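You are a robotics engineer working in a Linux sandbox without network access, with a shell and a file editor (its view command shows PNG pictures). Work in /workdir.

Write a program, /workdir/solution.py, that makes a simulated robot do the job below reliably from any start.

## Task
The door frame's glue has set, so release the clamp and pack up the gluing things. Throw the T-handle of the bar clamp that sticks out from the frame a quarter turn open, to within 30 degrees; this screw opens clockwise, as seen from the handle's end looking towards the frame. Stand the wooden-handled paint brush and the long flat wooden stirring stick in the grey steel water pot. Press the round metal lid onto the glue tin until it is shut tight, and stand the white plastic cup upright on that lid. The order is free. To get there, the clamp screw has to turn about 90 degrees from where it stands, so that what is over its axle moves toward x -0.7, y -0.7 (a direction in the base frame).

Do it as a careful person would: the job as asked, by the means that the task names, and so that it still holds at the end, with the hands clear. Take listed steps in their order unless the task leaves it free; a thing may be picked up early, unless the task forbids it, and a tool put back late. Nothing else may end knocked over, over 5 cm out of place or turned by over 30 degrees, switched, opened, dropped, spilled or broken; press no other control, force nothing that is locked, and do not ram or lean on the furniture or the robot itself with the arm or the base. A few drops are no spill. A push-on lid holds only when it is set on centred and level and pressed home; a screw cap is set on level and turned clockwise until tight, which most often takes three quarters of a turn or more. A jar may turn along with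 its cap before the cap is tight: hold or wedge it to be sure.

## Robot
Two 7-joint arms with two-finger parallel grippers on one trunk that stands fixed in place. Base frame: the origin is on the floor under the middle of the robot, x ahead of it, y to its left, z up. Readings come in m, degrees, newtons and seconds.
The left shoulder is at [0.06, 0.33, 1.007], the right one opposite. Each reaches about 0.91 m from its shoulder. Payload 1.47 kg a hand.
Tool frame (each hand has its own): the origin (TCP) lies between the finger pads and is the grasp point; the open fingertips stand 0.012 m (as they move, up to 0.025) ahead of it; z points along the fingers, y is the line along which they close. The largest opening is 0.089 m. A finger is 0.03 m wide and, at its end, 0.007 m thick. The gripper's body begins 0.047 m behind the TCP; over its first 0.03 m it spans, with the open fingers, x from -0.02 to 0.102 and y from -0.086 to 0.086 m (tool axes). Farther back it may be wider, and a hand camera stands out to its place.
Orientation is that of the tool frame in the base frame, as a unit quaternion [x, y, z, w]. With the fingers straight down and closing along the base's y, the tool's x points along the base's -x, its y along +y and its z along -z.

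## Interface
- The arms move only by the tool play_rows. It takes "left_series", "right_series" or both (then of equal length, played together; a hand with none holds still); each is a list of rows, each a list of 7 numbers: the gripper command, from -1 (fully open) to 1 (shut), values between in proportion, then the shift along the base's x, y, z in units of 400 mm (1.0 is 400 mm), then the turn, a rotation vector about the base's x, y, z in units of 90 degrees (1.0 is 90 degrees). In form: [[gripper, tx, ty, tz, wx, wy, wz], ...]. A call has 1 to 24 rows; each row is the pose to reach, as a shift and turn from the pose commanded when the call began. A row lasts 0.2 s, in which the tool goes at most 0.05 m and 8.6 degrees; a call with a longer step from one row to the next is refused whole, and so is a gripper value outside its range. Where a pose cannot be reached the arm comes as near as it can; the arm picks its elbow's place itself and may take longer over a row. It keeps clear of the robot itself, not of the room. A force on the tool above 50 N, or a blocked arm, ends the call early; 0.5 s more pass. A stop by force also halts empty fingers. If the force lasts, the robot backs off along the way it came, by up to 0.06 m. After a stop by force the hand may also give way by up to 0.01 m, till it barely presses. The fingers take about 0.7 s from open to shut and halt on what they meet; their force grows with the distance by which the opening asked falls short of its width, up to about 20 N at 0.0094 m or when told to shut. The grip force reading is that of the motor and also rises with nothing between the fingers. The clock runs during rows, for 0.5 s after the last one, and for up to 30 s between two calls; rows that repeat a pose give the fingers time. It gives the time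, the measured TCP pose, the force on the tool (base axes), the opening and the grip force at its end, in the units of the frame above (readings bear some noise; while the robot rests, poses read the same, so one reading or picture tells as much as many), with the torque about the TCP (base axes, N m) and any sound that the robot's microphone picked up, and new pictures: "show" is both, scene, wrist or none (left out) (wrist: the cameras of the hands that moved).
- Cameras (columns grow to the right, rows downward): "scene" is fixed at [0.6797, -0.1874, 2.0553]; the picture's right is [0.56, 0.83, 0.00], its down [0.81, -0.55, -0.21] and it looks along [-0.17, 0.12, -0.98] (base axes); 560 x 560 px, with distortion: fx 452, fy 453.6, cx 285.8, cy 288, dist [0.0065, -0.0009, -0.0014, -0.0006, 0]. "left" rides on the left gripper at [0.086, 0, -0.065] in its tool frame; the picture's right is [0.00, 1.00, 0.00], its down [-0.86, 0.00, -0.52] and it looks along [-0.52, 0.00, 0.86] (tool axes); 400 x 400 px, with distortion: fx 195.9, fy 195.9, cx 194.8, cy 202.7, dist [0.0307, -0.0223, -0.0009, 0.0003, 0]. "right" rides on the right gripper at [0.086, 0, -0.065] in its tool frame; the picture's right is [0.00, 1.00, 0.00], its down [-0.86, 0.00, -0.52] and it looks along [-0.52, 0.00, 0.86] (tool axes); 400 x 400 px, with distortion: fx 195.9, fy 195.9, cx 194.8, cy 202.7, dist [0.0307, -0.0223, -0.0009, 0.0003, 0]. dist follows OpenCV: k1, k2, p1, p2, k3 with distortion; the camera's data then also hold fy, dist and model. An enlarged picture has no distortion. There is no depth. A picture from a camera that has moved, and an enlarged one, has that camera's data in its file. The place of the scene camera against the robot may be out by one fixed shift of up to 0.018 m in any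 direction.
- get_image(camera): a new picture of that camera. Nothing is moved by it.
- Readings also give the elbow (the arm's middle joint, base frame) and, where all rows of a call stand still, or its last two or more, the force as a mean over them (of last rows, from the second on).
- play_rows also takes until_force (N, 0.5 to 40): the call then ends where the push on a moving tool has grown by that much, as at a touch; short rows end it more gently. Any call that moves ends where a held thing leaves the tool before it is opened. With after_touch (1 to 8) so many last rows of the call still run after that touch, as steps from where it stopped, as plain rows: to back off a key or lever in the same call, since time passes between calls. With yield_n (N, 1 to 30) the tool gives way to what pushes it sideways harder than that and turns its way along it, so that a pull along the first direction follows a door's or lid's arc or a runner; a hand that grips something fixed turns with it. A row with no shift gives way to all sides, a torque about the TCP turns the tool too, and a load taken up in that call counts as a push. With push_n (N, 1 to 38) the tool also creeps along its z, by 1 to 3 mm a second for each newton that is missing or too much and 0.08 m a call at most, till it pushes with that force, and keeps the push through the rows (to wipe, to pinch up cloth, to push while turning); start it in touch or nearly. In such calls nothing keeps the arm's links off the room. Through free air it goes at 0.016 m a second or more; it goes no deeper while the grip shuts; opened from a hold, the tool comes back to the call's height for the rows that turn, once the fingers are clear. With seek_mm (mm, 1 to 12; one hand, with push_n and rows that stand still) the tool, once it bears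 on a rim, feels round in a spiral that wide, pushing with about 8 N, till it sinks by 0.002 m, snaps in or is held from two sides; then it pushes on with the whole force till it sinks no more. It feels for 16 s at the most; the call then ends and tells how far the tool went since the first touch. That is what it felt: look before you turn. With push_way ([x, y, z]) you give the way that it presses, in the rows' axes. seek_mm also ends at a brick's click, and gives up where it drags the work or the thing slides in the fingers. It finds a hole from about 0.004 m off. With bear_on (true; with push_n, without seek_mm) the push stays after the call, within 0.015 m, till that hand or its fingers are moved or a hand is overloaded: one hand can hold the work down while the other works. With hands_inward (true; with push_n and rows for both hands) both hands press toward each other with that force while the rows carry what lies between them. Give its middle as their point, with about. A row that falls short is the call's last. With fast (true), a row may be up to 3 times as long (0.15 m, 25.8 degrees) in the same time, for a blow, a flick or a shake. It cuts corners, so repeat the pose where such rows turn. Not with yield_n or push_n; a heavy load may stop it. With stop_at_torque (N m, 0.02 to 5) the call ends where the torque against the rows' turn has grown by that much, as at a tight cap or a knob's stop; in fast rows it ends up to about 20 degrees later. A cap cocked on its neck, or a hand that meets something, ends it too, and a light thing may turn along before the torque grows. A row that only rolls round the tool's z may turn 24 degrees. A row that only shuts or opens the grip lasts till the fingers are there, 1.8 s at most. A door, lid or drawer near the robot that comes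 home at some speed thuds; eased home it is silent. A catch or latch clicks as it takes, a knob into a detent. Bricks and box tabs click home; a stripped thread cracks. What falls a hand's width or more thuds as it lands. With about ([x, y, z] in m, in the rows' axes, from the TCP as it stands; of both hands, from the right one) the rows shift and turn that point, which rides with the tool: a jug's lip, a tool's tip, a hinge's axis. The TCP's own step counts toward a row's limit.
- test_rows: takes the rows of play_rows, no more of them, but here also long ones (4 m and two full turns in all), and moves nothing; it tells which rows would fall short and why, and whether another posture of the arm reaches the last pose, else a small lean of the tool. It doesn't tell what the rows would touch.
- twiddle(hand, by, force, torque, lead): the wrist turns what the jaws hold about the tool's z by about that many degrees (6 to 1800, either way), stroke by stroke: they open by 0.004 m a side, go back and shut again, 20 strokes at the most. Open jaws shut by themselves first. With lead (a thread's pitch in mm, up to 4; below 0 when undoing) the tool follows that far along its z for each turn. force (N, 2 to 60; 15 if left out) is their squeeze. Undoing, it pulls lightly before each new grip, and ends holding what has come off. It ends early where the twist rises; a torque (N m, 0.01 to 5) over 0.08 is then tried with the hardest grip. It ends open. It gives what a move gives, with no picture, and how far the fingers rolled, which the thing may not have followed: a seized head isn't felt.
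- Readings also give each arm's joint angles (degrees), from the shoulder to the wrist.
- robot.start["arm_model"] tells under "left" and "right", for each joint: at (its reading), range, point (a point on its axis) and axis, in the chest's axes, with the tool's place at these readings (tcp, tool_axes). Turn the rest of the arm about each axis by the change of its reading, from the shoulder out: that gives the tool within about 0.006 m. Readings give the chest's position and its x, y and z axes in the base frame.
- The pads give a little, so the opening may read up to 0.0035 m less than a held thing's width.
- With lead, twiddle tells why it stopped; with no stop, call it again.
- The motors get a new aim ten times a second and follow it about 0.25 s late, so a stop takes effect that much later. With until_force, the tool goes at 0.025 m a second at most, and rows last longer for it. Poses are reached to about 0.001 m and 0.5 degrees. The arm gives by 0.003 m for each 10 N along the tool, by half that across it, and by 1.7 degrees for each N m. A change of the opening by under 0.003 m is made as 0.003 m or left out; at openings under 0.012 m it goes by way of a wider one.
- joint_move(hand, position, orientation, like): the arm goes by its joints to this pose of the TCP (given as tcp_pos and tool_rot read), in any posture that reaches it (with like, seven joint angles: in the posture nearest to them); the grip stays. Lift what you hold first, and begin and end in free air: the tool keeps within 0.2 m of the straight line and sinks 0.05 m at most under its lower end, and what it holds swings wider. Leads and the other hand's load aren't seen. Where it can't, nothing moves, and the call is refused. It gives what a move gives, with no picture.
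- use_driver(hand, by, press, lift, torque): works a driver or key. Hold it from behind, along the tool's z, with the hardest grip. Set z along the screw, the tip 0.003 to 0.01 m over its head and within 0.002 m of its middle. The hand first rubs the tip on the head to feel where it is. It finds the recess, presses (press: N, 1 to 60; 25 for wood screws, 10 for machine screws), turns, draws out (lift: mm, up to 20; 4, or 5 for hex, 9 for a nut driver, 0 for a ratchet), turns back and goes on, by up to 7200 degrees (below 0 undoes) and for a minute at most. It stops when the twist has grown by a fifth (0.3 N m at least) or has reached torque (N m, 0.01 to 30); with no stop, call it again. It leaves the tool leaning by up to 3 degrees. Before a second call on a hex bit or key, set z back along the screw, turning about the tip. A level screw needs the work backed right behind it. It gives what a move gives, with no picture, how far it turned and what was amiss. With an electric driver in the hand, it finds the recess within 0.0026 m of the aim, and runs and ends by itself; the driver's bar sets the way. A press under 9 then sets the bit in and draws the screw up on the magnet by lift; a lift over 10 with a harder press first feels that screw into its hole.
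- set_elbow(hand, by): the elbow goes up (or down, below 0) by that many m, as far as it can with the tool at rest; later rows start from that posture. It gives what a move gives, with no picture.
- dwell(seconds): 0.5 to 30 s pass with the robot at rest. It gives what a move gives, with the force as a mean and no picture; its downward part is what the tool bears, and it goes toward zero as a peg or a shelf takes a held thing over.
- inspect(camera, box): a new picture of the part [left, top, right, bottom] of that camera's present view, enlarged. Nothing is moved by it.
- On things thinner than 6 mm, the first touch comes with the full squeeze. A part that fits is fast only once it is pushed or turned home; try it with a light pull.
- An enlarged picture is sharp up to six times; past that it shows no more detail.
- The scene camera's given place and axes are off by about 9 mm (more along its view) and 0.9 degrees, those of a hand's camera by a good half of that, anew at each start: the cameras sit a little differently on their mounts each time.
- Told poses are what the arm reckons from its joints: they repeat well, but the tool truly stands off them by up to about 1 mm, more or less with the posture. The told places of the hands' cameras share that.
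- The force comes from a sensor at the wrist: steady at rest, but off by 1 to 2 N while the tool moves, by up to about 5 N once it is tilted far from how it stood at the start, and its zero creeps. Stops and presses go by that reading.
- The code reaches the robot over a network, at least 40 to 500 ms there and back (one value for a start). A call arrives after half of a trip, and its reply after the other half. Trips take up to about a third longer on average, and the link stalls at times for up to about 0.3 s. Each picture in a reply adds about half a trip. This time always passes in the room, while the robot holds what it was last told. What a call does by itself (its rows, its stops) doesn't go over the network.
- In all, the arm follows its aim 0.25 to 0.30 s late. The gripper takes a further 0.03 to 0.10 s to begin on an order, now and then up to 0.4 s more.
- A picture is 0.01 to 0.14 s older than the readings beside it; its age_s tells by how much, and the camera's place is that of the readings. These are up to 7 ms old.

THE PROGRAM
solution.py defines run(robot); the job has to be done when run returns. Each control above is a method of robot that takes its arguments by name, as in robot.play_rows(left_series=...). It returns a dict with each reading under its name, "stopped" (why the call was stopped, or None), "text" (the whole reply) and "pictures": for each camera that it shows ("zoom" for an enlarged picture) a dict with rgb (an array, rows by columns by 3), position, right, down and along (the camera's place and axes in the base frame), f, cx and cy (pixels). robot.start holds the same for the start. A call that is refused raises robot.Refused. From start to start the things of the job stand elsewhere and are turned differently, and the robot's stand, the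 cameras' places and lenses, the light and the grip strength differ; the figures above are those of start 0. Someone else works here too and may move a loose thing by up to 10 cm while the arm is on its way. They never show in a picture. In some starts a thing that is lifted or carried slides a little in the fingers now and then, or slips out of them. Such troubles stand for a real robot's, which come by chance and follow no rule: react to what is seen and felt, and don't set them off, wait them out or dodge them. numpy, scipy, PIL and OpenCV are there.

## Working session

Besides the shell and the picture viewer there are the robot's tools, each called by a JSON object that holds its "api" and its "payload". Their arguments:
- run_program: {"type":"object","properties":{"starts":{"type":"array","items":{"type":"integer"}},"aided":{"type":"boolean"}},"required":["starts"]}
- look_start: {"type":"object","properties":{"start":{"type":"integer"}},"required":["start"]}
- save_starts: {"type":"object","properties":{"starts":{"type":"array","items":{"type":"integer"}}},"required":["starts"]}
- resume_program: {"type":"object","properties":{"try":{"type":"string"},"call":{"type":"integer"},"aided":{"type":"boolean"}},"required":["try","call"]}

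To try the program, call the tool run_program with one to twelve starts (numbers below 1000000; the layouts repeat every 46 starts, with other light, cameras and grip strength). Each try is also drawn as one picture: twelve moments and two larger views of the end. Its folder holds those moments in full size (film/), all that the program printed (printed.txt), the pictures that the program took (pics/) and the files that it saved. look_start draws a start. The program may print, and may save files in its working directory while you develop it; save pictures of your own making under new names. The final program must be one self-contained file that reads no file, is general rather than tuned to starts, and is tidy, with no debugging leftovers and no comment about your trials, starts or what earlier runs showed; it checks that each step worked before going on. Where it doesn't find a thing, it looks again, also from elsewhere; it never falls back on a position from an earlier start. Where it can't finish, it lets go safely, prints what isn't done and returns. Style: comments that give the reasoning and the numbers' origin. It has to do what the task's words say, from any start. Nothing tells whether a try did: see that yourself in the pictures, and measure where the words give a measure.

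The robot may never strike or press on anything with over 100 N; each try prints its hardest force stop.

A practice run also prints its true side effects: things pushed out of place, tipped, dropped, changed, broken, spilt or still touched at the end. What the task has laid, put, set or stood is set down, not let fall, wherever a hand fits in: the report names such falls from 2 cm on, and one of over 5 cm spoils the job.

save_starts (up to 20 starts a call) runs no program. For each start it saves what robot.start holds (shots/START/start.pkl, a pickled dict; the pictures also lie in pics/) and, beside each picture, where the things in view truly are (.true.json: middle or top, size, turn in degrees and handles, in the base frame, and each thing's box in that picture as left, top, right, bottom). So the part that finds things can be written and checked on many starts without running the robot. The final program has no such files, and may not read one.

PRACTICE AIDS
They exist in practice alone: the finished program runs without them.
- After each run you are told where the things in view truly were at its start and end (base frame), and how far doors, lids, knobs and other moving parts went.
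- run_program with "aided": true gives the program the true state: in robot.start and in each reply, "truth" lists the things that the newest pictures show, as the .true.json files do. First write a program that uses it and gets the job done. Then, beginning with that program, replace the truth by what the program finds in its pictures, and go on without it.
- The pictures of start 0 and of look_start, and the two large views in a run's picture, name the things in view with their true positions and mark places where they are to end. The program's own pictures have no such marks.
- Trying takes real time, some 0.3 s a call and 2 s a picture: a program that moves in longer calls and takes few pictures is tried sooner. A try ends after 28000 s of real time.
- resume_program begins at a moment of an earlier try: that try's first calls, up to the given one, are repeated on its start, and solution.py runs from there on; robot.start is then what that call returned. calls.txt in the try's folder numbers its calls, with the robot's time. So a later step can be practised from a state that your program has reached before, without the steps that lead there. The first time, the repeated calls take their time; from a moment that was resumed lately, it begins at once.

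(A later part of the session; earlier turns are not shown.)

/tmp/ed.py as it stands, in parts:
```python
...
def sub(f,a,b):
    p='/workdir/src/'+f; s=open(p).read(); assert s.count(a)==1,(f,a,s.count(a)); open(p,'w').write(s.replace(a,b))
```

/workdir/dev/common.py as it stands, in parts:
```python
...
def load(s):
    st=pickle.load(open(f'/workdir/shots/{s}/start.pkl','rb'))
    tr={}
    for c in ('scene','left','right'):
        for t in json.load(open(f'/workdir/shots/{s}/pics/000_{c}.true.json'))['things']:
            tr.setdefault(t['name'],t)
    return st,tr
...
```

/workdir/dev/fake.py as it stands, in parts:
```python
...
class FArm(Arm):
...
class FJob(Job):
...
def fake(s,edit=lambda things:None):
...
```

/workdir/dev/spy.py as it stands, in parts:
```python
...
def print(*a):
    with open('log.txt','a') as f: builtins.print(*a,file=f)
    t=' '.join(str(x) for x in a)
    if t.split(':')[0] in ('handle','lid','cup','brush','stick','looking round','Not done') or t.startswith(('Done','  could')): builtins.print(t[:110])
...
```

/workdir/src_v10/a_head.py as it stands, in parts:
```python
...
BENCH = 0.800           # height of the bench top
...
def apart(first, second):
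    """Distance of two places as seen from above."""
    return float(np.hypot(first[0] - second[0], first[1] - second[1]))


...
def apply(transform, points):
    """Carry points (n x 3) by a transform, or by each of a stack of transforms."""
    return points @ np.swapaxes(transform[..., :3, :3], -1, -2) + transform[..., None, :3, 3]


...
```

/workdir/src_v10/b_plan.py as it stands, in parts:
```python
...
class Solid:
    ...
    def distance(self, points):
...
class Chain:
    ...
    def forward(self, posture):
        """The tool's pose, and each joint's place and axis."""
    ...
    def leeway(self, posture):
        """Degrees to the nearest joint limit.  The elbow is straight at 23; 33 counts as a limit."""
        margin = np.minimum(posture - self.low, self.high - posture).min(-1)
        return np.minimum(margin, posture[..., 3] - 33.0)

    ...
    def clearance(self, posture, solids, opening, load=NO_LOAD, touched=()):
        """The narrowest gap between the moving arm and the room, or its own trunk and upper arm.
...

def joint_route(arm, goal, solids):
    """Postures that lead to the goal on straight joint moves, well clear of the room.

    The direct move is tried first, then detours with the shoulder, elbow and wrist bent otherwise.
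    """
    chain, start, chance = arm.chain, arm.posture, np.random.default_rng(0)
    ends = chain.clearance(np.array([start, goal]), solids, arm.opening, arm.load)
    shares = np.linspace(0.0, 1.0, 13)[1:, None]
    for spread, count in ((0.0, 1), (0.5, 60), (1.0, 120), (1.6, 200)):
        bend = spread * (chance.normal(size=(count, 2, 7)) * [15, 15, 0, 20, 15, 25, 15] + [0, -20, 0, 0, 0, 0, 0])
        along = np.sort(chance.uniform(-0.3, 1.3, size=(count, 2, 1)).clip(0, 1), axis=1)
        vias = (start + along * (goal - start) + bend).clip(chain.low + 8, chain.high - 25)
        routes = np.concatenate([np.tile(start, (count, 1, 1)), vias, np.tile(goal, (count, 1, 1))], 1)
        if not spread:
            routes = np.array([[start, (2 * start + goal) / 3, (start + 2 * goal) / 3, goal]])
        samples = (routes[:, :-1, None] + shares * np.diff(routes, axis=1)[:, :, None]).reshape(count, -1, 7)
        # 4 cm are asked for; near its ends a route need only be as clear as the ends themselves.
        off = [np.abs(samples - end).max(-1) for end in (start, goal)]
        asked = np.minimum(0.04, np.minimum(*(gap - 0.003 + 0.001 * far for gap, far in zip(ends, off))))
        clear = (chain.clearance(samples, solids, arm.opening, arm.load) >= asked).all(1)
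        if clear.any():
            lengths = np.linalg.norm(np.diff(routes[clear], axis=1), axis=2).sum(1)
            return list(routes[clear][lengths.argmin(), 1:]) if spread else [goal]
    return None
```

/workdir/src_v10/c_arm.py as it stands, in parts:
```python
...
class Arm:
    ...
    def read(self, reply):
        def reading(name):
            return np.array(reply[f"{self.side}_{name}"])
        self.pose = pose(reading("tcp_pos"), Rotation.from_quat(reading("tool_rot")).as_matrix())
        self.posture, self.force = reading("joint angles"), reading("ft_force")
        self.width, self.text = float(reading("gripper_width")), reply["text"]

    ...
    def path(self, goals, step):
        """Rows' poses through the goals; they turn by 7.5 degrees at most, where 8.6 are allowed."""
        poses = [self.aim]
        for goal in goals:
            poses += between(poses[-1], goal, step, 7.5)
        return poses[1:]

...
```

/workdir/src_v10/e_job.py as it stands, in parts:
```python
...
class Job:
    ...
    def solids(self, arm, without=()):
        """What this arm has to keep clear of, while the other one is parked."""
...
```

```bash
cd /workdir; ls runs/047_start1078 runs/047_start1078/film; ls runs/047_start1078/pics | tail -30; grep -n "" runs/047_start1078/calls.txt | sed -n 235,345p | cut -c1-170
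```

```text
runs/047_start1078:
calls.txt
film
film.png
pics
printed.txt
solution.py

runs/047_start1078/film:
00_0s.png
01_19s.png
02_49s.png
03_70s.png
04_92s.png
05_117s.png
06_147s.png
07_196s.png
08_240s.png
09_285s.png
10_346s.png
11_370s.png
352_zoom.json
352_zoom.png
354_right.json
354_right.png
355_zoom.json
355_zoom.png
356_zoom.json
356_zoom.png
357_zoom.json
357_zoom.png
359_right.json
359_right.png
360_zoom.json
360_zoom.png
361_zoom.json
361_zoom.png
362_zoom.json
362_zoom.png
365_right.json
365_right.png
366_zoom.json
366_zoom.png
367_zoom.json
367_zoom.png
368_zoom.json
368_zoom.png
370_right.json
370_right.png
371_zoom.json
371_zoom.png
235:235 265.6 s joint_move
236:236 265.6 s test_rows
237:237 265.7 s get_image
238:238 267.7 s play_rows
239:239 267.8 s get_image
240:240 268.9 s play_rows
241:241 270.0 s play_rows
242:242 271.6 s play_rows
243:243 272.6 s play_rows
244:244 273.9 s play_rows
245:245 275.7 s play_rows
246:246 277.3 s play_rows
247:247 277.3 s get_image
248:248 277.6 s test_rows
249:249 280.8 s play_rows
250:250 280.8 s test_rows
251:251 284.6 s play_rows
252:252 286.0 s joint_move
253:253 286.0 s test_rows
254:254 289.2 s play_rows
255:255 289.3 s test_rows
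256:256 289.3 s get_image
257:257 289.4 s inspect
258:258 289.6 s get_image
259:259 291.2 s play_rows
260:260 296.6 s play_rows
261:261 299.1 s play_rows
262:262 299.2 s get_image
263:263 299.3 s get_image
264:264 299.4 s inspect
265:265 301.1 s play_rows
266:266 302.2 s play_rows
267:267 304.4 s play_rows
268:268 306.2 s joint_move
269:269 308.1 s joint_move
270:270 309.9 s joint_move
271:271 311.6 s joint_move
272:272 311.6 s get_image
273:273 311.8 s inspect
274:274 312.4 s inspect
275:275 312.5 s inspect
276:276 312.6 s inspect
277:277 313.3 s inspect
278:278 316.3 s play_rows
279:279 318.4 s joint_move
280:280 320.2 s joint_move
281:281 320.2 s test_rows
282:282 320.3 s get_image
283:283 321.7 s play_rows
284:284 321.7 s get_image
285:285 323.0 s play_rows
286:286 324.1 s play_rows
287:287 325.7 s play_rows
288:288 326.7 s play_rows
289:289 328.1 s play_rows
290:290 329.8 s play_rows
291:291 331.4 s play_rows
292:292 331.5 s get_image
293:293 331.8 s test_rows
294:294 337.0 s play_rows
295:295 337.9 s play_rows
296:296 339.3 s play_rows
297:297 340.7 s play_rows
298:298 341.7 s play_rows
299:299 343.6 s joint_move
300:300 345.5 s joint_move
301:301 345.5 s get_image
302:302 345.7 s inspect
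303:303 346.3 s inspect
304:304 346.4 s inspect
305:305 346.5 s inspect
306:306 347.3 s inspect
307:307 347.5 s inspect
308:308 347.7 s inspect
309:309 349.2 s play_rows
310:310 351.0 s joint_move
311:311 353.7 s joint_move
312:312 353.7 s get_image
313:313 354.4 s inspect
314:314 354.6 s inspect
315:315 354.7 s inspect
316:316 356.1 s joint_move
317:317 356.1 s get_image
318:318 356.9 s inspect
319:319 357.0 s inspect
320:320 357.1 s inspect
321:321 359.3 s joint_move
322:322 359.4 s get_image
323:323 360.1 s inspect
324:324 360.2 s inspect
325:325 360.3 s inspect
326:326 362.5 s joint_move
327:327 362.5 s get_image
328:328 363.2 s inspect
329:329 363.4 s inspect
330:330 363.5 s inspect
331:331 365.3 s joint_move
332:332 365.4 s get_image
333:333 366.1 s inspect
334:334 366.2 s inspect
335:335 366.4 s inspect
336:336 369.0 s joint_move
337:337 369.1 s get_image
338:338 369.8 s inspect
```

View /workdir/runs/047_start1078/film.png

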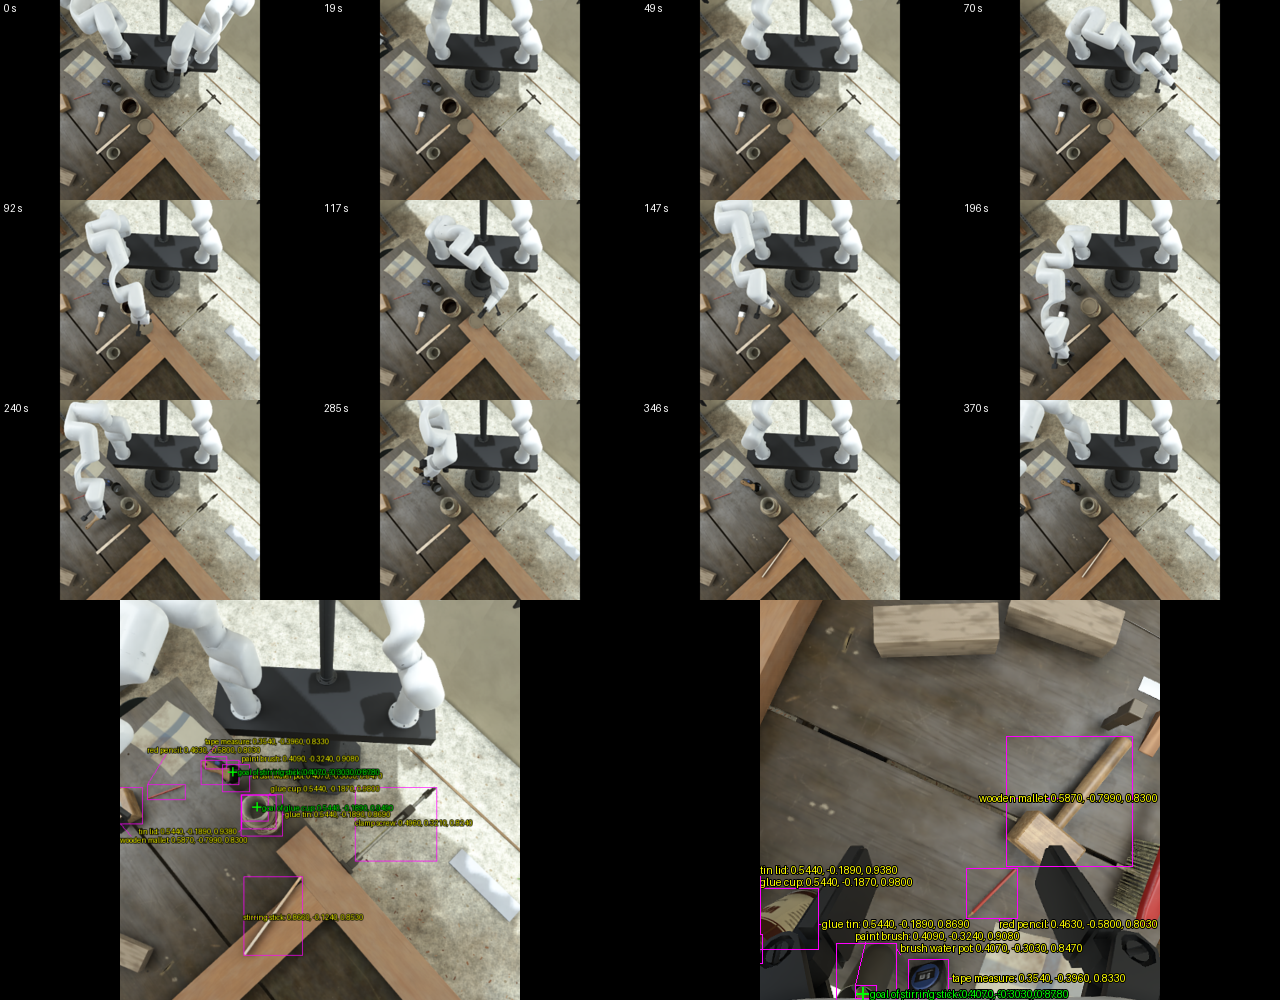

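```bash
cd /workdir && cat dev/fake.py | head -120; cat dev/spy.py; cat dev/build.py
```

```text
"""Kinematic stand-in for the robot: checks the planning on all layouts offline."""
import sys,time,io,contextlib; sys.path.insert(0,'/workdir/dev')
from lib import *
exec(open('/workdir/src/e_job.py').read())
CL=[(-0.405,-0.087),(-0.461,-0.311),(-0.52,-0.456)]
class Eyes(Eyes):
    def picture(s,arm=None): return None
    def follow(s,*a): return True
    def find(s,*a): return True
    def moved(s,name): return False
    def calibrate(s): pass
    def look(s,arm,name):
        if name=='lid' and s.things['lid'].place[2]>0.94 and apart(s.things['lid'].place,s.things['tin'].place)<0.01: s.things['lid']=Thing(at_height(s.things['tin'].place,0.943))
        return s.things[name]
    def bar_angle(s,arm):
        s.k=getattr(s,'k',0)+1; return 0 if s.k==1 else 90
    def in_hand(s,arm,name,held,end): return held
class FArm(Arm):
    def play(s,poses,**kw):
        s.parked=False
        for T in poses:
            q,m=s.chain.solve(s.posture[None],T[None],3,0.02); s.posture=q[0]
            if m[0]>0.003 or s.chain.leeway(q[0])<0: raise Trouble('fake: short %.3f %s'%(m[0],q[0].round()))
        s.pose=s.aim=poses[-1]; s.text='snap'; return False
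    def can_go(s,g): return True
    def grip(s,o):
        s.opening=o; s.width={0.0:s.robot.expect,CUP_GRIP:0.075,CUP_GRIP-0.005:0.07}.get(o,o)
    def swing(s,q,goal):
        s.robot.swing+=np.abs(q-s.posture).max(); s.posture=q; s.pose=s.aim=s.chain.forward(q)[0] if goal is None else goal; s.parked=False
Arm=FArm
class FJob(Job):
    def attempt(s,name,*actions):
        for a in actions: a()
        return True
    def survey(s):
        for arm in s.arms: s.park(arm)
        class Sc: tones_at=lambda l: l
        s.scene=Sc
        if not s.things:
            tr=s.eyes.robot.tr; s.things.update(true_things(tr)); s.eyes.robot.edit(s.things)
            fr=s.things['frame']; at=lambda a,b: fr.place+a*fr.along+b*fr.across
            s.clutter=[Solid(at(*CL[0]),0.865,0.04),Solid(at(*CL[1]),0.81,0.007,fr.azimuth+70,(0.06,0.004)),Solid(at(*CL[2]),0.865,0.007,fr.azimuth+165,(0.06,0.035))]
    def land(s,arm,goal,slack,force=2):
        arm.move(goal); return 0.0
    def begin(s,ways,*a,**k):
        w=super().begin(ways,*a,**k)
        s._laid=w.poses[min(1,len(w.poses)-1)]
        s.log.append('%s:%.1f%s'%(w.arm.side[0],w.cost,str(tuple(round(float(x),2) if abs(x)<1 else int(x) for x in np.atleast_1d(w.note))).replace(' ','') if w.note is not None and not isinstance(w.note,Thing) else '')); return w
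    def pick_rod(s,name,st):
        s.eyes.robot.expect=0.025 if name=='brush' else 0.02; s.log.append(name); return super().pick_rod(name,st)
    def lay_rod_anew(s,name,st,spots):
        s.log.append('RELAY'); super().lay_rod_anew(name,st,spots)
        fr=s._laid@s._held; s.things[name]=Thing(at_height(fr[:3,3],s.things[name].place[2]),bearing(fr[:3,0]))
    def ways_onto_bench(s,name,held,spots):
        s._held=held; return super().ways_onto_bench(name,held,spots)
    def calibrate(s): s.log=[]
    def drag(s,name,*a):
        if name!='lid': s.log.append('DRAG-'+name)
        return super().drag(name,*a)
def fake(s,edit=lambda things:None):
    st,tr=load(s)
    class R: start=st; expect=0.007; swing=0; Refused=KeyError
    R.tr=tr; R.edit=edit; j=FJob(R); j.log=[]; t=time.time()
    try:
        with contextlib.redirect_stdout(io.StringIO()): j.work()
        res='ok' if len(j.done)==5 else 'FAIL '+str(j.done)
    except Trouble as e: res='FAIL '+str(e)
    return ' '.join([str(s),res,'%.0fs'%(time.time()-t),str(int(R.swing))]+j.log)
if __name__=='__main__':
  for s in [int(a) for a in sys.argv[1:]] or range(46): print(fake(s),flush=True)

import pickle, builtins, time as _time
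np.set_printoptions(suppress=True,precision=4,linewidth=170)
_log=[]
def print(*a):
    with open('log.txt','a') as f: builtins.print(*a,file=f)
    t=' '.join(str(x) for x in a)
    if t.split(':')[0] in ('handle','lid','cup','brush','stick','looking round','Not done') or t.startswith(('Done','  could')): builtins.print(t[:110])
_NAMES={'paint brush':'brush','stirring stick':'stick','brush water pot':'pot','glue tin':'tin','tin lid':'lid','glue cup':'cup','clamp screw':'handle'}
class Spy:
    """dev only: logs what the truth says after each call"""
    def __init__(s,robot):
        s._r=robot; s.start=robot.start; s.Refused=robot.Refused; s.last={}; s.n=0; s.tool=None; s.w=0.089; s.gf=0; s.raw={}; s.job=None; s.q=None
    def __getattr__(s,name):
        f=getattr(s._r,name)
        def call(**kw):
            s.n+=1
            try: r=f(**kw)
            except s.Refused as e:
                print('  #%d %s REFUSED %s'%(s.n,name,str(e)[:200])); raise
            if 'right_tcp_pos' in r:
                s.tool=pose(np.array(r['right_tcp_pos']),Rotation.from_quat(r['right_tool_rot']).as_matrix()); s.w=r['right_gripper_width']; s.gf=r['right_grip_force']; s.q=r['right_joint angles']
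            if name in('play_rows','joint_move','test_rows','dwell'):
                ex=[l[:170] for l in r['text'].split('\n') if not l.startswith(('left_','right_','chest','time','every row','truth')) and 'joints allow' not in l and 'changed by as much' not in l]
                if ex: print('  #%d %s'%(s.n,name),ex)
            for t in r.get('truth',[]) if s.tool is not None else []:
                n=t['name']; s.raw[n]=t; c=np.array(t['centre'],float); rel=s.tool[:3,:3].T@(c-s.tool[:3,3])
                if n in s.last and n not in('wooden wedge','clamp screw','clamp jaw','packing block'):
                    d=np.linalg.norm(c-s.last[n][0]); dr=np.linalg.norm(rel-s.last[n][1])
                    if d>0.003 and dr>0.003 and (s.last[n][2]>=s.n-4 or s.gf<3):
                        print('  #%d(%d) MOVED'%(s.n,s.last[n][2]),n,s.last[n][0],'->',c,'rel',s.last[n][1].round(3),'->',rel.round(3),'tilt',t.get('tilt'),'yaw',t.get('yaw'),'w',s.w)
                s.last[n]=(c,rel,s.n)
            if name in('get_image','inspect'):
                cam=kw['camera']; import sys as _s
                tag='_'.join(_s._getframe(k).f_code.co_name.strip('<>') for k in (2,3))
                pickle.dump(dict(pic=r['pictures']['zoom' if name=='inspect' else cam],all=dict(s.raw),cam=cam,tag=tag,tool=s.tool,width=s.w,q=s.q,mounts=s.job.eyes.mounts,things=dict((k,(v.place,v.azimuth)) for k,v in s.job.things.items())),open('L%03d_%s%s_%s.pkl'%(s.n,cam,'Z'*(name=='inspect'),tag),'wb'))
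            return r
        return call
_confirm=Eyes.confirm
def _c(s,name,picture,guesses):
    ok=_confirm(s,name,picture,guesses); spy=s.robot; t={_NAMES.get(k):v for k,v in spy.raw.items()}
    if not ok: print('    #%d %s %s not seen'%(spy.n,picture.camera,name)); return ok
    th=s.things[name]; k='handle' if name=='frame' else name
    if k in t:
        t=t[k]; az=t.get('yaw',0) if name in RODS else 0
        if k=='handle':
            ax=unit(np.array(t['axis'],float)); p=np.array(t['pivot'])-.0365*ax; az=bearing(ax)
            if name=='frame': p=at_height(p+.4115*ax-.197*np.cross(UP,ax),FRAME); az+=90
        else: p=at_height(t['centre'],t['foot_top_z'][1])
        e=(th.place-p)*1000
        print('    #%d %s %s err %.1f %.1f %.1f az %.1f s %.2f%s'%(spy.n,picture.camera,name,e@flat(az),e@flat(az+90),e[2],wrap(th.azimuth-az),ok,' WRONG' if np.abs(e).max()>(6 if s.mounts['right'].any() else 60) else ''))
    else: print('    #%d %s %s at'%(spy.n,picture.camera,name),th.place,round(th.azimuth,1))
    return ok
Eyes.confirm=_c
_bar=Eyes.bar_angle
def _b(s,arm):
    a=_bar(s,arm); print('    bar',a,arm.side,'true',s.robot.raw.get('clamp screw',{}).get('now')); return a
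Eyes.bar_angle=_b
_st=Eyes.stands
def _s(s,name,*a):
    r=_st(s,name,*a); print("    stands",name,r if name in s.robot.job.done else "True(na) %s"%r); return r
Eyes.stands=_s
_ih=Eyes.in_hand
def _i(s,arm,name,held,end):
    r=_ih(s,arm,name,held,end); t={_NAMES.get(k):v for k,v in s.robot.raw.items()}.get(name)
    print('    held',name,'changed' if r is not held else 'same','prior',(arm.pose@held)[:3,3],'new',(arm.pose@r)[:3,3],'true',t and t['centre'],'w',arm.width); return r
Eyes.in_hand=_i
_sv=Job.survey
def _v(s): _sv(s); print('survey',sorted(s.done),sorted(s.unseen))
Job.survey=_v
_dr=Job.drag
def _d(s,name,*a): print('stroke',name); return _dr(s,name,*a)
Job.drag=_d
_bg=Job.begin
def _g(s,*a,**k):
    w=_bg(s,*a,**k); print('    begin side ',w.arm.side,w.note,round(w.cost,2),'off %.0f'%np.abs(w.arm.posture-w.posture).max()); return w
Job.begin=_g
_la=Job.lay_rod_anew
def _l(s,name,*a): print('RELAY',name); return _la(s,name,*a)
Job.lay_rod_anew=_l
_cb=Job.calibrate
def _k(s):
    _cb(s); print('survey hidden',[(h.centre[:2].round(3),np.round(h.halves,3),h.top) for h in s.hidden_clutter])
Job.calibrate=_k
_init=Job.__init__
def _j(s,robot): _init(s,robot); robot.job=s
Job.__init__=_j
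_run=run
def run(robot):
    try: _run(Spy(robot))
    except Exception:
        import traceback; print(traceback.format_exc()); raise
import sys,glob
# usage: build.py [extra dev files...]  -> solution.py
parts=sorted(glob.glob('/workdir/src/*.py'))
only=[a[1:] for a in sys.argv[1:] if a.startswith('+')]
if only: parts=[p for p in parts if p.split('/')[-1][0] in only[0]]
parts+=[a for a in sys.argv[1:] if not a.startswith('+')]
open('/workdir/solution.py','w').write(''.join(open(p).read() for p in parts))
```

```bash
cd /workdir && ls runs/047_start1078/pics/*.png | sed 's/.*\///' | tr '\n' ' ' | tail -c 900; for f in $(ls runs/047_start1078/pics/*right.json | tail -10); do python3 -c "
import json,sys
d=json.load(open('$f')); print('$f'[-14:], [round(x,3) for x in d['position']], [round(x,2) for x in d['along']])"; done
```

```text
.png 206_scene.png 207_zoom.png 214_right.png 218_scene.png 219_zoom.png 220_zoom.png 221_zoom.png 222_zoom.png 223_zoom.png 224_zoom.png 230_right.png 232_right.png 254_scene.png 255_zoom.png 256_zoom.png 257_zoom.png 258_zoom.png 259_zoom.png 260_zoom.png 265_right.png 267_right.png 276_right.png 286_scene.png 287_zoom.png 288_right.png 292_right.png 293_scene.png 294_zoom.png 302_scene.png 303_zoom.png 304_zoom.png 305_zoom.png 306_zoom.png 307_zoom.png 312_right.png 314_right.png 323_right.png 333_scene.png 334_zoom.png 335_zoom.png 336_zoom.png 337_zoom.png 338_zoom.png 339_zoom.png 340_zoom.png 344_right.png 345_zoom.png 346_zoom.png 347_zoom.png 349_right.png 350_zoom.png 351_zoom.png 352_zoom.png 354_right.png 355_zoom.png 356_zoom.png 357_zoom.png 359_right.png 360_zoom.png 361_zoom.png 362_zoom.png 365_right.png 366_zoom.png 367_zoom.png 368_zoom.png 370_right.png 371_zoom.png 292_right.json [0.384, -0.183, 0.932] [0.17, -0.98,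 0.02]
312_right.json [0.761, -0.337, 0.998] [-0.37, 0.36, -0.85]
314_right.json [0.79, -0.338, 0.929] [-0.36, 0.37, -0.86]
323_right.json [0.79, -0.338, 0.998] [-0.36, 0.37, -0.86]
344_right.json [0.755, -0.303, 1.217] [-0.0, 0.0, -1.0]
349_right.json [0.66, -0.363, 1.217] [0.0, 0.0, -1.0]
354_right.json [0.79, -0.362, 1.208] [0.26, 0.0, -0.97]
359_right.json [0.66, -0.158, 1.216] [-0.0, 0.0, -1.0]
365_right.json [0.457, -0.361, 1.216] [0.0, -0.0, -1.0]
370_right.json [0.66, -0.562, 1.217] [0.0, -0.0, -1.0]
```

```bash
cd /workdir && cat > dev/expo.py <<'EOF'
"""where does the load travel on the carried routes? expo.py starts..."""
import sys; sys.path.insert(0,'/workdir/dev')
import fake
from fake import *
rec=[]
_sw=FArm.swing
def sw(s,q,goal):
    if s.taken and len(s.load):
        T=s.chain.forward(np.linspace(s.posture,q,25))[0]
        rec.append(apply(T,s.load[:,:3]))
    _sw(s,q,goal)
FArm.swing=sw
_bg=FJob.begin
out=[]
def bg(s,*a,**k):
    rec.clear(); w=_bg(s,*a,**k)
    if rec:
        P=np.concatenate(rec); c=P.mean(1); fr=s.things['frame']
        u=(c-fr.place)@fr.along; v=(c-fr.place)@fr.across
        d=np.r_[0,np.linalg.norm(np.diff(c,axis=0),axis=1)]
        far=np.array([apart(x,w.arm.chain.shoulder) for x in c])
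        out.append('[n%d L%.2f/%.2f low %.2f frame %.2f off %.2f far %.2f]'%(len(rec),d.sum(),np.linalg.norm(c[-1]-c[0]),P[...,2].min(1).max(),d[(u>0.02)&(v<0)].sum(),d[v>0].sum(),far.max()))
    return w
FJob.begin=bg
for s in map(int,sys.argv[1:]):
    out.clear(); r=fake(s); print(s,r.split()[1],' '.join(out),flush=True)
EOF
export OMP_NUM_THREADS=1 OPENBLAS_NUM_THREADS=1
(timeout 500 python3 dev/expo.py $(seq 0 2 45) > /tmp/e0.txt 2>&1 & timeout 500 python3 dev/expo.py $(seq 1 2 45) > /tmp/e1.txt 2>&1; wait); sort -n /tmp/e0.txt /tmp/e1.txt | sed 's/0\././g; s/frame/fr/g' > /tmp/expo0.txt; cat /tmp/expo0.txt
```

```text
0 ok [n3 L.48/.35 low .96 fr .00 off .02 far .53] [n3 L.90/.53 low 1.11 fr .24 off .33 far .76]
1 ok [n3 L.69/.33 low 1.14 fr .00 off .00 far .77] [n3 L.69/.37 low 1.16 fr .00 off .00 far .76]
2 ok [n1 L.30/.23 low .96 fr .00 off .00 far .47] [n1 L1.19/.36 low 1.13 fr .67 off .00 far .84]
3 ok [n3 L.49/.25 low 1.06 fr .00 off .00 far .53] [n3 L.56/.28 low 1.08 fr .03 off .00 far .55]
4 ok [n3 L.50/.31 low 1.12 fr .00 off .00 far .53] [n3 L1.33/.41 low 1.32 fr .65 off .00 far .75]
5 ok [n3 L.53/.15 low 1.14 fr .00 off .00 far .64] [n3 L.56/.28 low 1.10 fr .00 off .00 far .69]
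6 ok [n3 L.45/.24 low .98 fr .00 off .00 far .58] [n3 L.55/.34 low .96 fr .00 off .00 far .73]
7 ok [n3 L.42/.18 low 1.08 fr .00 off .00 far .57] [n3 L.65/.36 low 1.14 fr .00 off .00 far .73]
8 ok [n1 L.12/.10 low .92 fr .00 off .00 far .51] [n3 L.52/.20 low 1.11 fr .00 off .00 far .55] [n3 L.47/.41 low .96 fr .00 off .00 far .75]
9 ok [n1 L.21/.17 low .96 fr .00 off .00 far .67] [n1 L.31/.27 low .96 fr .00 off .00 far .78]
10 ok [n3 L.32/.20 low .96 fr .00 off .00 far .45] [n1 L.47/.44 low .96 fr .00 off .00 far .69]
11 ok [n3 L1.03/.30 low 1.31 fr .00 off .00 far .65] [n3 L.72/.43 low 1.09 fr .00 off .00 far .74]
12 ok [n3 L.33/.14 low 1.03 fr .00 off .00 far .68] [n3 L.50/.24 low .97 fr .00 off .00 far .68] [n3 L.79/.37 low 1.13 fr .00 off .00 far .73]
13 ok [n1 L.50/.36 low 1.08 fr .00 off .00 far .46] [n3 L.61/.49 low 1.03 fr .00 off .00 far .66]
14 ok [n1 L.24/.21 low .96 fr .00 off .00 far .60] [n3 L1.40/.37 low 1.27 fr .00 off .00 far .90]
15 ok [n3 L.52/.22 low 1.10 fr .00 off .00 far .58] [n1 L.48/.44 low .96 fr .00 off .00 far .77]
16 ok [n3 L.52/.30 low .99 fr .00 off .00 far .67] [n3 L.91/.51 low 1.19 fr .00 off .00 far .80]
17 ok [n3 L.56/.19 low 1.13 fr .00 off .00 far .59] [n3 L.81/.36 low 1.12 fr .00 off .00 far .78]
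18 ok [n1 L1.05/.23 low 1.05 fr .00 off .00 far .65] [n1 L.48/.47 low .96 fr .00 off .00 far .68]
19 ok [n3 L.44/.19 low .99 fr .00 off .00 far .62] [n3 L.65/.37 low 1.12 fr .00 off .00 far .73]
20 ok [n1 L.10/.03 low .92 fr .00 off .00 far .56] [n3 L.51/.32 low 1.05 fr .00 off .00 far .56] [n3 L1.54/.42 low 1.27 fr .80 off .46 far .80]
21 ok [n3 L.42/.20 low 1.07 fr .00 off .00 far .55] [n3 L.56/.38 low 1.08 fr .00 off .00 far .76]
22 ok [n1 L.07/.06 low .92 fr .00 off .00 far .70] [n3 L.51/.25 low .99 fr .00 off .00 far .65] [n3 L.69/.41 low 1.18 fr .00 off .00 far .73]
23 ok [n3 L.54/.17 low 1.11 fr .00 off .00 far .59] [n3 L.68/.41 low .98 fr .00 off .00 far .80]
24 ok [n3 L.40/.14 low .97 fr .00 off .00 far .47] [n1 L.11/.11 low .91 fr .00 off .00 far .70] [n3 L.46/.25 low 1.08 fr .00 off .00 far .62]
25 ok [n3 L.42/.17 low 1.06 fr .00 off .00 far .44] [n3 L1.01/.41 low 1.14 fr .21 off .00 far .84]
26 ok [n3 L.54/.38 low 1.05 fr .00 off .00 far .54] [n3 L.92/.55 low 1.12 fr .32 off .29 far .80]
27 ok [n3 L.55/.20 low 1.07 fr .00 off .00 far .63] [n3 L.58/.36 low 1.08 fr .00 off .00 far .76]
28 ok [n1 L.20/.15 low .96 fr .00 off .00 far .53] [n3 L.53/.30 low .97 fr .00 off .00 far .66]
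29 ok [n3 L.45/.16 low .99 fr .00 off .00 far .60] [n3 L.56/.33 low 1.09 fr .00 off .00 far .72]
30 ok [n3 L.46/.16 low 1.11 fr .00 off .00 far .48] [n3 L.65/.35 low 1.16 fr .00 off .00 far .78]
31 ok [n3 L.59/.24 low 1.12 fr .00 off .00 far .62] [n1 L.50/.42 low .97 fr .00 off .00 far .71]
32 ok [n3 L.65/.25 low 1.09 fr .00 off .00 far .53] [n3 L.85/.39 low 1.25 fr .00 off .00 far .75]
33 ok [n1 L.28/.23 low .97 fr .00 off .00 far .61] [n1 L.36/.34 low .98 fr .00 off .00 far .69]
34 ok [n1 L.18/.18 low .93 fr .00 off .00 far .55] [n3 L.36/.16 low 1.01 fr .00 off .00 far .55] [n1 L.29/.26 low .96 fr .00 off .00 far .65]
35 ok [n3 L.49/.23 low 1.05 fr .00 off .00 far .56] [n3 L.50/.37 low 1.04 fr .00 off .00 far .68]
36 ok [n3 L.63/.26 low 1.15 fr .00 off .00 far .59] [n3 L.55/.29 low 1.15 fr .00 off .00 far .68]
37 ok [n1 L.22/.17 low .96 fr .00 off .00 far .61] [n3 L.47/.30 low 1.02 fr .00 off .00 far .74]
38 ok [n3 L.43/.16 low .99 fr .00 off .00 far .55] [n1 L.44/.42 low .96 fr .00 off .00 far .82]
39 ok [n1 L.24/.20 low .96 fr .00 off .00 far .49] [n3 L.41/.35 low .96 fr .00 off .00 far .67]
40 ok [n1 L.03/.03 low .92 fr .00 off .00 far .59] [n1 L.27/.24 low .96 fr .00 off .00 far .56] [n3 L.55/.36 low 1.05 fr .00 off .00 far .71]
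41 ok [n1 L.27/.25 low .96 fr .00 off .00 far .64] [n3 L.57/.37 low 1.08 fr .00 off .00 far .75]
42 ok [n3 L.57/.23 low 1.08 fr .00 off .00 far .68] [n3 L.61/.34 low 1.12 fr .00 off .00 far .69]
43 ok [n3 L.45/.21 low .96 fr .00 off .00 far .55] [n3 L.55/.36 low .99 fr .00 off .00 far .74]
44 ok [n1 L.22/.18 low .96 fr .00 off .00 far .54] [n1 L.40/.40 low .96 fr .00 off .00 far .76]
45 ok [n3 L.47/.30 low .99 fr .00 off .00 far .62] [n1 L.32/.29 low .96 fr .00 off .00 far .71]
```

```bash
cd /workdir && cat /tmp/m.py; ls runs/047_start1080/pics/*.png | sed 's/.*\///; s/.png//' | tr '\n' ' ' | tail -c 1300; echo; for f in $(ls runs/047_start1080/pics/*right.json | tail -24); do python3 -c "
import json,sys
d=json.load(open('$f')); print('$f'[-14:], [round(x,3) for x in d['position']], [round(x,2) for x in d['along']])"; done
```

```text
import sys,cv2,numpy as np
d=sys.argv[1]; tiles=[]
for n in sys.argv[2:]:
    im=cv2.resize(cv2.imread('/workdir/runs/%s/pics/%s.png'%(d,n)),(400,400)); cv2.putText(im,n,(5,20),0,0.6,(0,0,255),2); tiles.append(im)
while len(tiles)%4: tiles.append(0*tiles[0])
cv2.imwrite('/workdir/viz/a.png',np.vstack([np.hstack(tiles[i:i+4]) for i in range(0,len(tiles),4)]))
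zoom 028_right 029_zoom 030_zoom 032_right 033_zoom 036_right 037_zoom 038_zoom 039_zoom 040_zoom 042_right 043_zoom 044_zoom 045_zoom 046_zoom 047_zoom 048_right 053_scene 054_zoom 055_scene 056_zoom 057_zoom 058_zoom 059_zoom 060_zoom 061_zoom 062_zoom 063_zoom 071_right 072_scene 073_zoom 080_right 081_scene 082_zoom 087_scene 088_zoom 089_zoom 090_zoom 091_zoom 092_zoom 093_zoom 094_zoom 095_zoom 102_right 104_right 112_right 119_scene 120_zoom 121_scene 122_zoom 141_right 143_right 150_right 153_right 155_right 172_scene 173_zoom 174_zoom 175_zoom 176_zoom 177_zoom 178_zoom 179_zoom 185_right 187_right 193_scene 194_zoom 201_right 205_scene 206_zoom 207_zoom 208_zoom 209_zoom 210_zoom 211_zoom 217_right 219_right 242_scene 243_zoom 244_zoom 245_zoom 246_zoom 247_zoom 248_zoom 253_right 255_right 264_scene 265_zoom 266_zoom 267_zoom 268_zoom 269_zoom 270_zoom 274_right 276_right 285_scene 286_zoom 287_zoom 288_zoom 289_zoom 290_zoom 291_zoom 295_right 297_right 306_right 314_scene 315_zoom 316_zoom 317_zoom 318_zoom 319_right 323_right 324_scene 325_zoom 326_zoom 327_zoom 335_scene 336_zoom 337_zoom 338_zoom 339_zoom 340_zoom 347_right 349_right 358_right 366_scene 367_zoom 368_right 372_right 373_scene 374_zoom 375_zoom 376_zoom 384_scene 385_zoom 386_zoom 387_zoom 388_zoom 
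141_right.json [0.401, -0.207, 1.144] [0.39, -0.33, -0.86]
143_right.json [0.399, -0.208, 1.069] [0.39, -0.33, -0.86]
150_right.json [0.432, -0.24, 1.139] [0.4, -0.33, -0.86]
153_right.json [0.437, -0.241, 1.121] [0.4, -0.33, -0.86]
155_right.json [0.436, -0.241, 1.061] [0.4, -0.33, -0.86]
185_right.json [0.821, -0.306, 1.066] [0.24, -0.0, -0.97]
187_right.json [0.864, -0.304, 1.025] [0.24, 0.01, -0.97]
201_right.json [0.466, -0.277, 1.174] [0.21, -0.12, -0.97]
217_right.json [0.76, -0.466, 1.02] [-0.23, 0.16, -0.96]
219_right.json [0.791, -0.468, 0.95] [-0.22, 0.16, -0.96]
253_right.json [0.592, -0.587, 1.044] [0.12, 0.21, -0.97]
255_right.json [0.623, -0.595, 0.973] [0.12, 0.2, -0.97]
274_right.json [0.594, -0.587, 1.043] [0.12, 0.21, -0.97]
276_right.json [0.621, -0.597, 0.974] [0.12, 0.21, -0.97]
295_right.json [0.621, -0.537, 1.022] [-0.14, -0.24, -0.96]
297_right.json [0.652, -0.545, 0.952] [-0.14, -0.24, -0.96]
306_right.json [0.651, -0.546, 1.021] [-0.14, -0.24, -0.96]
319_right.json [0.618, -0.36, 1.056] [-0.48, -0.83, 0.28]
323_right.json [0.589, -0.413, 0.909] [-0.48, -0.83, 0.28]
347_right.json [0.731, -0.298, 1.023] [-0.21, 0.18, -0.96]
349_right.json [0.762, -0.296, 0.952] [-0.21, 0.18, -0.96]
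358_right.json [0.761, -0.296, 1.022] [-0.21, 0.18, -0.96]
368_right.json [0.585, -0.331, 1.106] [-0.26, -0.94, 0.22]
372_right.json [0.573, -0.381, 0.964] [-0.26, -0.94, 0.22]
```

```bash
cd /workdir && python3 /tmp/m.py 047_start1080 219_right 242_scene 253_right 255_right 264_scene 276_right 285_scene 297_right
```

```text
(no output)
```

View /workdir/viz/a.png

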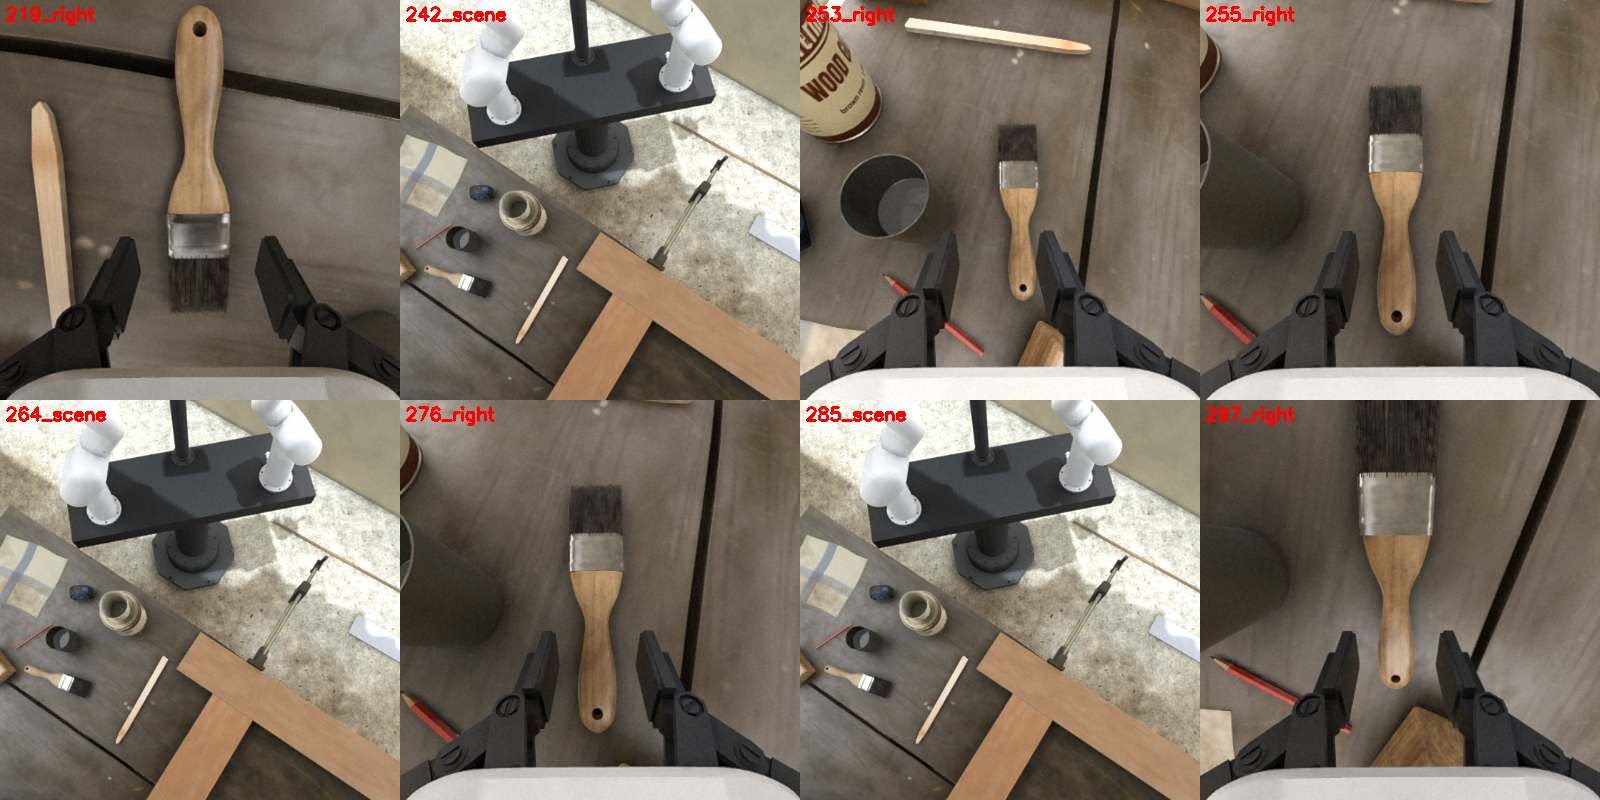

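```bash
cd /workdir && cat /tmp/ed.py && python3 - <<'EOF'
exec(open('/tmp/ed.py').read())
s=open('/workdir/src/b_plan.py').read()
old=s[s.index('def joint_route('):]
new='''def hazard(tracks, solids):
    """How far a load travels, for tracks of its points (routes x steps x points x 3).

    A stretch counts the more, the worse it would be to lose the load there: high up, past the
    bench's edge, or within 0.1 m of being over some other thing.
    """
    middles = tracks[:, 1:].mean(2)
    room = np.min([solid.distance(middles * [1, 1, 0]) for name, solid in solids.items() if name != "bench"], 0)
    outside = (solids["bench"].distance(tracks[:, 1:] * [1, 1, 0]) > 0).mean(2)
    weights = 1.0 + 10.0 * (middles[..., 2] - BENCH) + 40.0 * np.maximum(0.1 - room, 0) + 10.0 * outside
    return (weights * np.linalg.norm(np.diff(tracks, axis=1), axis=-1).mean(2)).sum(1)


def joint_route(arm, goal, solids):
    """Postures that lead to the goal on straight joint moves, well clear of the room.

    The direct move is tried first, then detours with the shoulder, elbow and wrist bent otherwise.
    With a load, the route is then varied again and again to make it a safer way to carry.
    """
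    chain, start, chance = arm.chain, arm.posture, np.random.default_rng(0)
    ends = chain.clearance(np.array([start, goal]), solids, arm.opening, arm.load)
    shares = np.linspace(0.0, 1.0, 13)[1:, None]

    def bends(count, spread):
        return spread * chance.normal(size=(count, 2, 7)) * [15, 15, 0, 20, 15, 25, 15]

    def best_of(vias):
        """The cheapest clear route by any of these pairs of postures, or None."""
        routes = np.array([[start, *pair, goal] for pair in vias])
        samples = (routes[:, :-1, None] + shares * np.diff(routes, axis=1)[:, :, None]).reshape(len(vias), -1, 7)
        # 4 cm are asked for; near its ends a route need only be as clear as the ends themselves.
        off = [np.abs(samples - end).max(-1) for end in (start, goal)]
        asked = np.minimum(0.04, np.minimum(*(gap - 0.003 + 0.001 * far for gap, far in zip(ends, off))))
        clear = (chain.clearance(samples, solids, arm.opening, arm.load) >= asked).all(1)
        costs = np.linalg.norm(np.diff(routes, axis=1), axis=2).sum(1) / 200.0
        if len(arm.load):
            costs += hazard(apply(chain.forward(samples)[0], arm.load[:, :3]), solids)
        return vias[clear][costs[clear].argmin()] if clear.any() else None

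    best = best_of(np.linspace(start, goal, 4)[None, 1:3])
    if best is not None and not len(arm.load):
        return [goal]
    for spread, count in ((0.5, 60), (1.0, 120), (1.6, 200)):
        if best is None:
            along = np.sort(chance.uniform(-0.3, 1.3, size=(count, 2, 1)).clip(0, 1), axis=1)
            vias = start + along * (goal - start) + bends(count, spread) + spread * np.array([0, -20, 0, 0, 0, 0, 0])
            best = best_of(vias.clip(chain.low + 8, chain.high - 25))
    if best is None:
        return None
    for spread in np.geomspace(1.0, 0.2, 8) if len(arm.load) else ():
        vias = best + bends(80, spread)
        best = best_of(np.concatenate([[best], vias[(chain.leeway(vias) > 15.0).all(1)]]))
    return [*best, goal]
'''
sub('b_plan.py',old,new)
EOF
export OMP_NUM_THREADS=1 OPENBLAS_NUM_THREADS=1
(timeout 550 python3 dev/expo.py $(seq 0 2 45) > /tmp/e0.txt 2>&1 & timeout 550 python3 dev/expo.py $(seq 1 2 45) > /tmp/e1.txt 2>&1; wait); sort -n /tmp/e0.txt /tmp/e1.txt | sed 's/0\././g; s/frame/fr/g' > /tmp/expo1.txt; cat /tmp/expo1.txt
```

```text
import re
def sub(f,a,b):
    p='/workdir/src/'+f; s=open(p).read(); assert s.count(a)==1,(f,a,s.count(a)); open(p,'w').write(s.replace(a,b))
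0 ok [n3 L.37/.35 low .96 fr .00 off .02 far .52] [n3 L.69/.53 low 1.11 fr .00 off .04 far .76]
1 ok [n3 L.38/.33 low 1.00 fr .00 off .00 far .73] [n3 L.80/.37 low 1.13 fr .00 off .00 far .79]
2 ok [n3 L.25/.23 low .96 fr .00 off .00 far .47] [n3 L.77/.36 low .96 fr .00 off .00 far .73]
3 ok [n3 L.31/.25 low .96 fr .00 off .00 far .53] [n3 L.33/.28 low .96 fr .00 off .00 far .52]
4 ok [n3 L.36/.31 low 1.01 fr .00 off .00 far .53] [n3 L.66/.41 low 1.07 fr .00 off .00 far .68]
5 ok [n3 L.28/.15 low .96 fr .00 off .00 far .57] [n3 L.31/.28 low .96 fr .00 off .00 far .68]
6 ok [n3 L.29/.24 low .96 fr .00 off .00 far .58] [n3 L.40/.34 low .96 fr .00 off .00 far .73]
7 ok [n3 L.23/.18 low .98 fr .00 off .00 far .55] [n3 L.49/.36 low 1.05 fr .00 off .00 far .73]
8 ok [n3 L.12/.10 low .92 fr .00 off .00 far .51] [n3 L.25/.20 low .96 fr .00 off .00 far .51] [n3 L.44/.41 low .96 fr .00 off .00 far .75]
9 ok [n3 L.20/.17 low .96 fr .00 off .00 far .66] [n3 L.29/.27 low .96 fr .00 off .00 far .77]
10 ok [n3 L.25/.20 low .96 fr .00 off .00 far .45] [n3 L.46/.44 low .96 fr .00 off .00 far .69]
11 ok [n3 L.54/.30 low 1.14 fr .00 off .00 far .59] [n3 L.69/.43 low .99 fr .00 off .00 far .76]
12 ok [n3 L.18/.14 low .93 fr .00 off .00 far .68] [n3 L.34/.24 low .96 fr .00 off .00 far .68] [n3 L.67/.37 low .98 fr .00 off .00 far .81]
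13 ok [n3 L.41/.36 low 1.00 fr .00 off .00 far .46] [n3 L.60/.49 low .96 fr .00 off .00 far .66]
14 ok [n3 L.26/.21 low .96 fr .00 off .00 far .59] [n3 L.95/.37 low .97 fr .00 off .00 far .90]
15 ok [n3 L.26/.22 low .96 fr .00 off .00 far .54] [n3 L.49/.44 low .96 fr .00 off .00 far .77]
16 ok [n3 L.35/.30 low .97 fr .00 off .00 far .67] [n3 L.61/.51 low .98 fr .00 off .00 far .80]
17 ok [n3 L.28/.19 low .98 fr .00 off .00 far .56] [n3 L.41/.36 low .96 fr .00 off .00 far .77]
18 ok [n3 L.87/.23 low .98 fr .00 off .00 far .51] [n3 L.51/.47 low .96 fr .00 off .00 far .68]
19 ok [n3 L.28/.19 low .96 fr .00 off .00 far .65] [n3 L.45/.37 low .96 fr .00 off .00 far .73]
20 ok [n3 L.10/.03 low .92 fr .00 off .00 far .56] [n3 L.36/.32 low .97 fr .00 off .00 far .56] [n3 L.76/.42 low 1.11 fr .00 off .00 far .72]
21 ok [n3 L.23/.20 low .96 fr .00 off .00 far .54] [n3 L.41/.38 low .96 fr .00 off .00 far .76]
22 ok [n3 L.07/.06 low .92 fr .00 off .00 far .70] [n3 L.36/.25 low 1.00 fr .00 off .00 far .65] [n3 L.56/.41 low .97 fr .00 off .00 far .72]
23 ok [n3 L.24/.17 low .99 fr .00 off .00 far .54] [n3 L.45/.41 low .96 fr .00 off .00 far .80]
24 ok [n3 L.24/.14 low .96 fr .00 off .00 far .54] [n3 L.11/.11 low .91 fr .00 off .00 far .70] [n3 L.33/.25 low .96 fr .00 off .00 far .62]
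25 ok [n3 L.24/.17 low .96 fr .00 off .00 far .42] [n3 L.82/.41 low .97 fr .00 off .00 far .78]
26 ok [n3 L.41/.38 low .96 fr .00 off .00 far .54] [n3 L.76/.55 low 1.09 fr .00 off .00 far .80]
27 ok [n3 L.31/.20 low .96 fr .00 off .00 far .60] [n3 L.41/.36 low .96 fr .00 off .00 far .76]
28 ok [n3 L.20/.15 low .96 fr .00 off .00 far .51] [n3 L.36/.30 low .96 fr .00 off .00 far .66]
29 ok [n3 L.24/.16 low .96 fr .00 off .00 far .60] [n3 L.42/.33 low .96 fr .00 off .00 far .72]
30 ok [n3 L.21/.16 low .96 fr .00 off .00 far .45] [n3 L.46/.35 low .96 fr .00 off .00 far .75]
31 ok [n3 L.50/.24 low .99 fr .00 off .00 far .59] [n3 L.47/.42 low .96 fr .00 off .00 far .71]
32 ok [n3 L.31/.25 low .96 fr .00 off .00 far .49] [n3 L.68/.39 low 1.18 fr .00 off .00 far .74]
33 ok [n3 L.27/.23 low .96 fr .00 off .00 far .61] [n3 L.37/.34 low .98 fr .00 off .00 far .69]
34 ok [n3 L.20/.18 low .94 fr .00 off .00 far .55] [n3 L.26/.16 low .96 fr .00 off .00 far .55] [n3 L.29/.26 low .96 fr .00 off .00 far .64]
35 ok [n3 L.26/.23 low .96 fr .00 off .00 far .54] [n3 L.43/.37 low .97 fr .00 off .00 far .68]
36 ok [n3 L.29/.26 low .96 fr .00 off .00 far .59] [n3 L.43/.29 low .98 fr .00 off .00 far .66]
37 ok [n3 L.22/.17 low .96 fr .00 off .00 far .59] [n3 L.37/.30 low .96 fr .00 off .00 far .73]
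38 ok [n3 L.23/.16 low .96 fr .00 off .00 far .55] [n3 L.44/.42 low .96 fr .00 off .00 far .82]
39 ok [n3 L.23/.20 low .96 fr .00 off .00 far .49] [n3 L.40/.35 low .96 fr .00 off .00 far .67]
40 ok [n3 L.03/.03 low .92 fr .00 off .00 far .59] [n3 L.26/.24 low .96 fr .00 off .00 far .56] [n3 L.41/.36 low .96 fr .00 off .00 far .71]
41 ok [n3 L.28/.25 low .96 fr .00 off .00 far .64] [n3 L.43/.37 low .96 fr .00 off .00 far .75]
42 ok [n3 L.42/.23 low .96 fr .00 off .00 far .70] [n3 L.56/.34 low 1.03 fr .00 off .00 far .77]
43 ok [n3 L.24/.21 low .96 fr .00 off .00 far .55] [n3 L.43/.36 low .96 fr .00 off .00 far .74]
44 ok [n3 L.21/.18 low .96 fr .00 off .00 far .54] [n3 L.44/.40 low .96 fr .00 off .00 far .76]
45 ok [n3 L.34/.30 low .99 fr .00 off .00 far .62] [n3 L.32/.29 low .96 fr .00 off .00 far .71]
```

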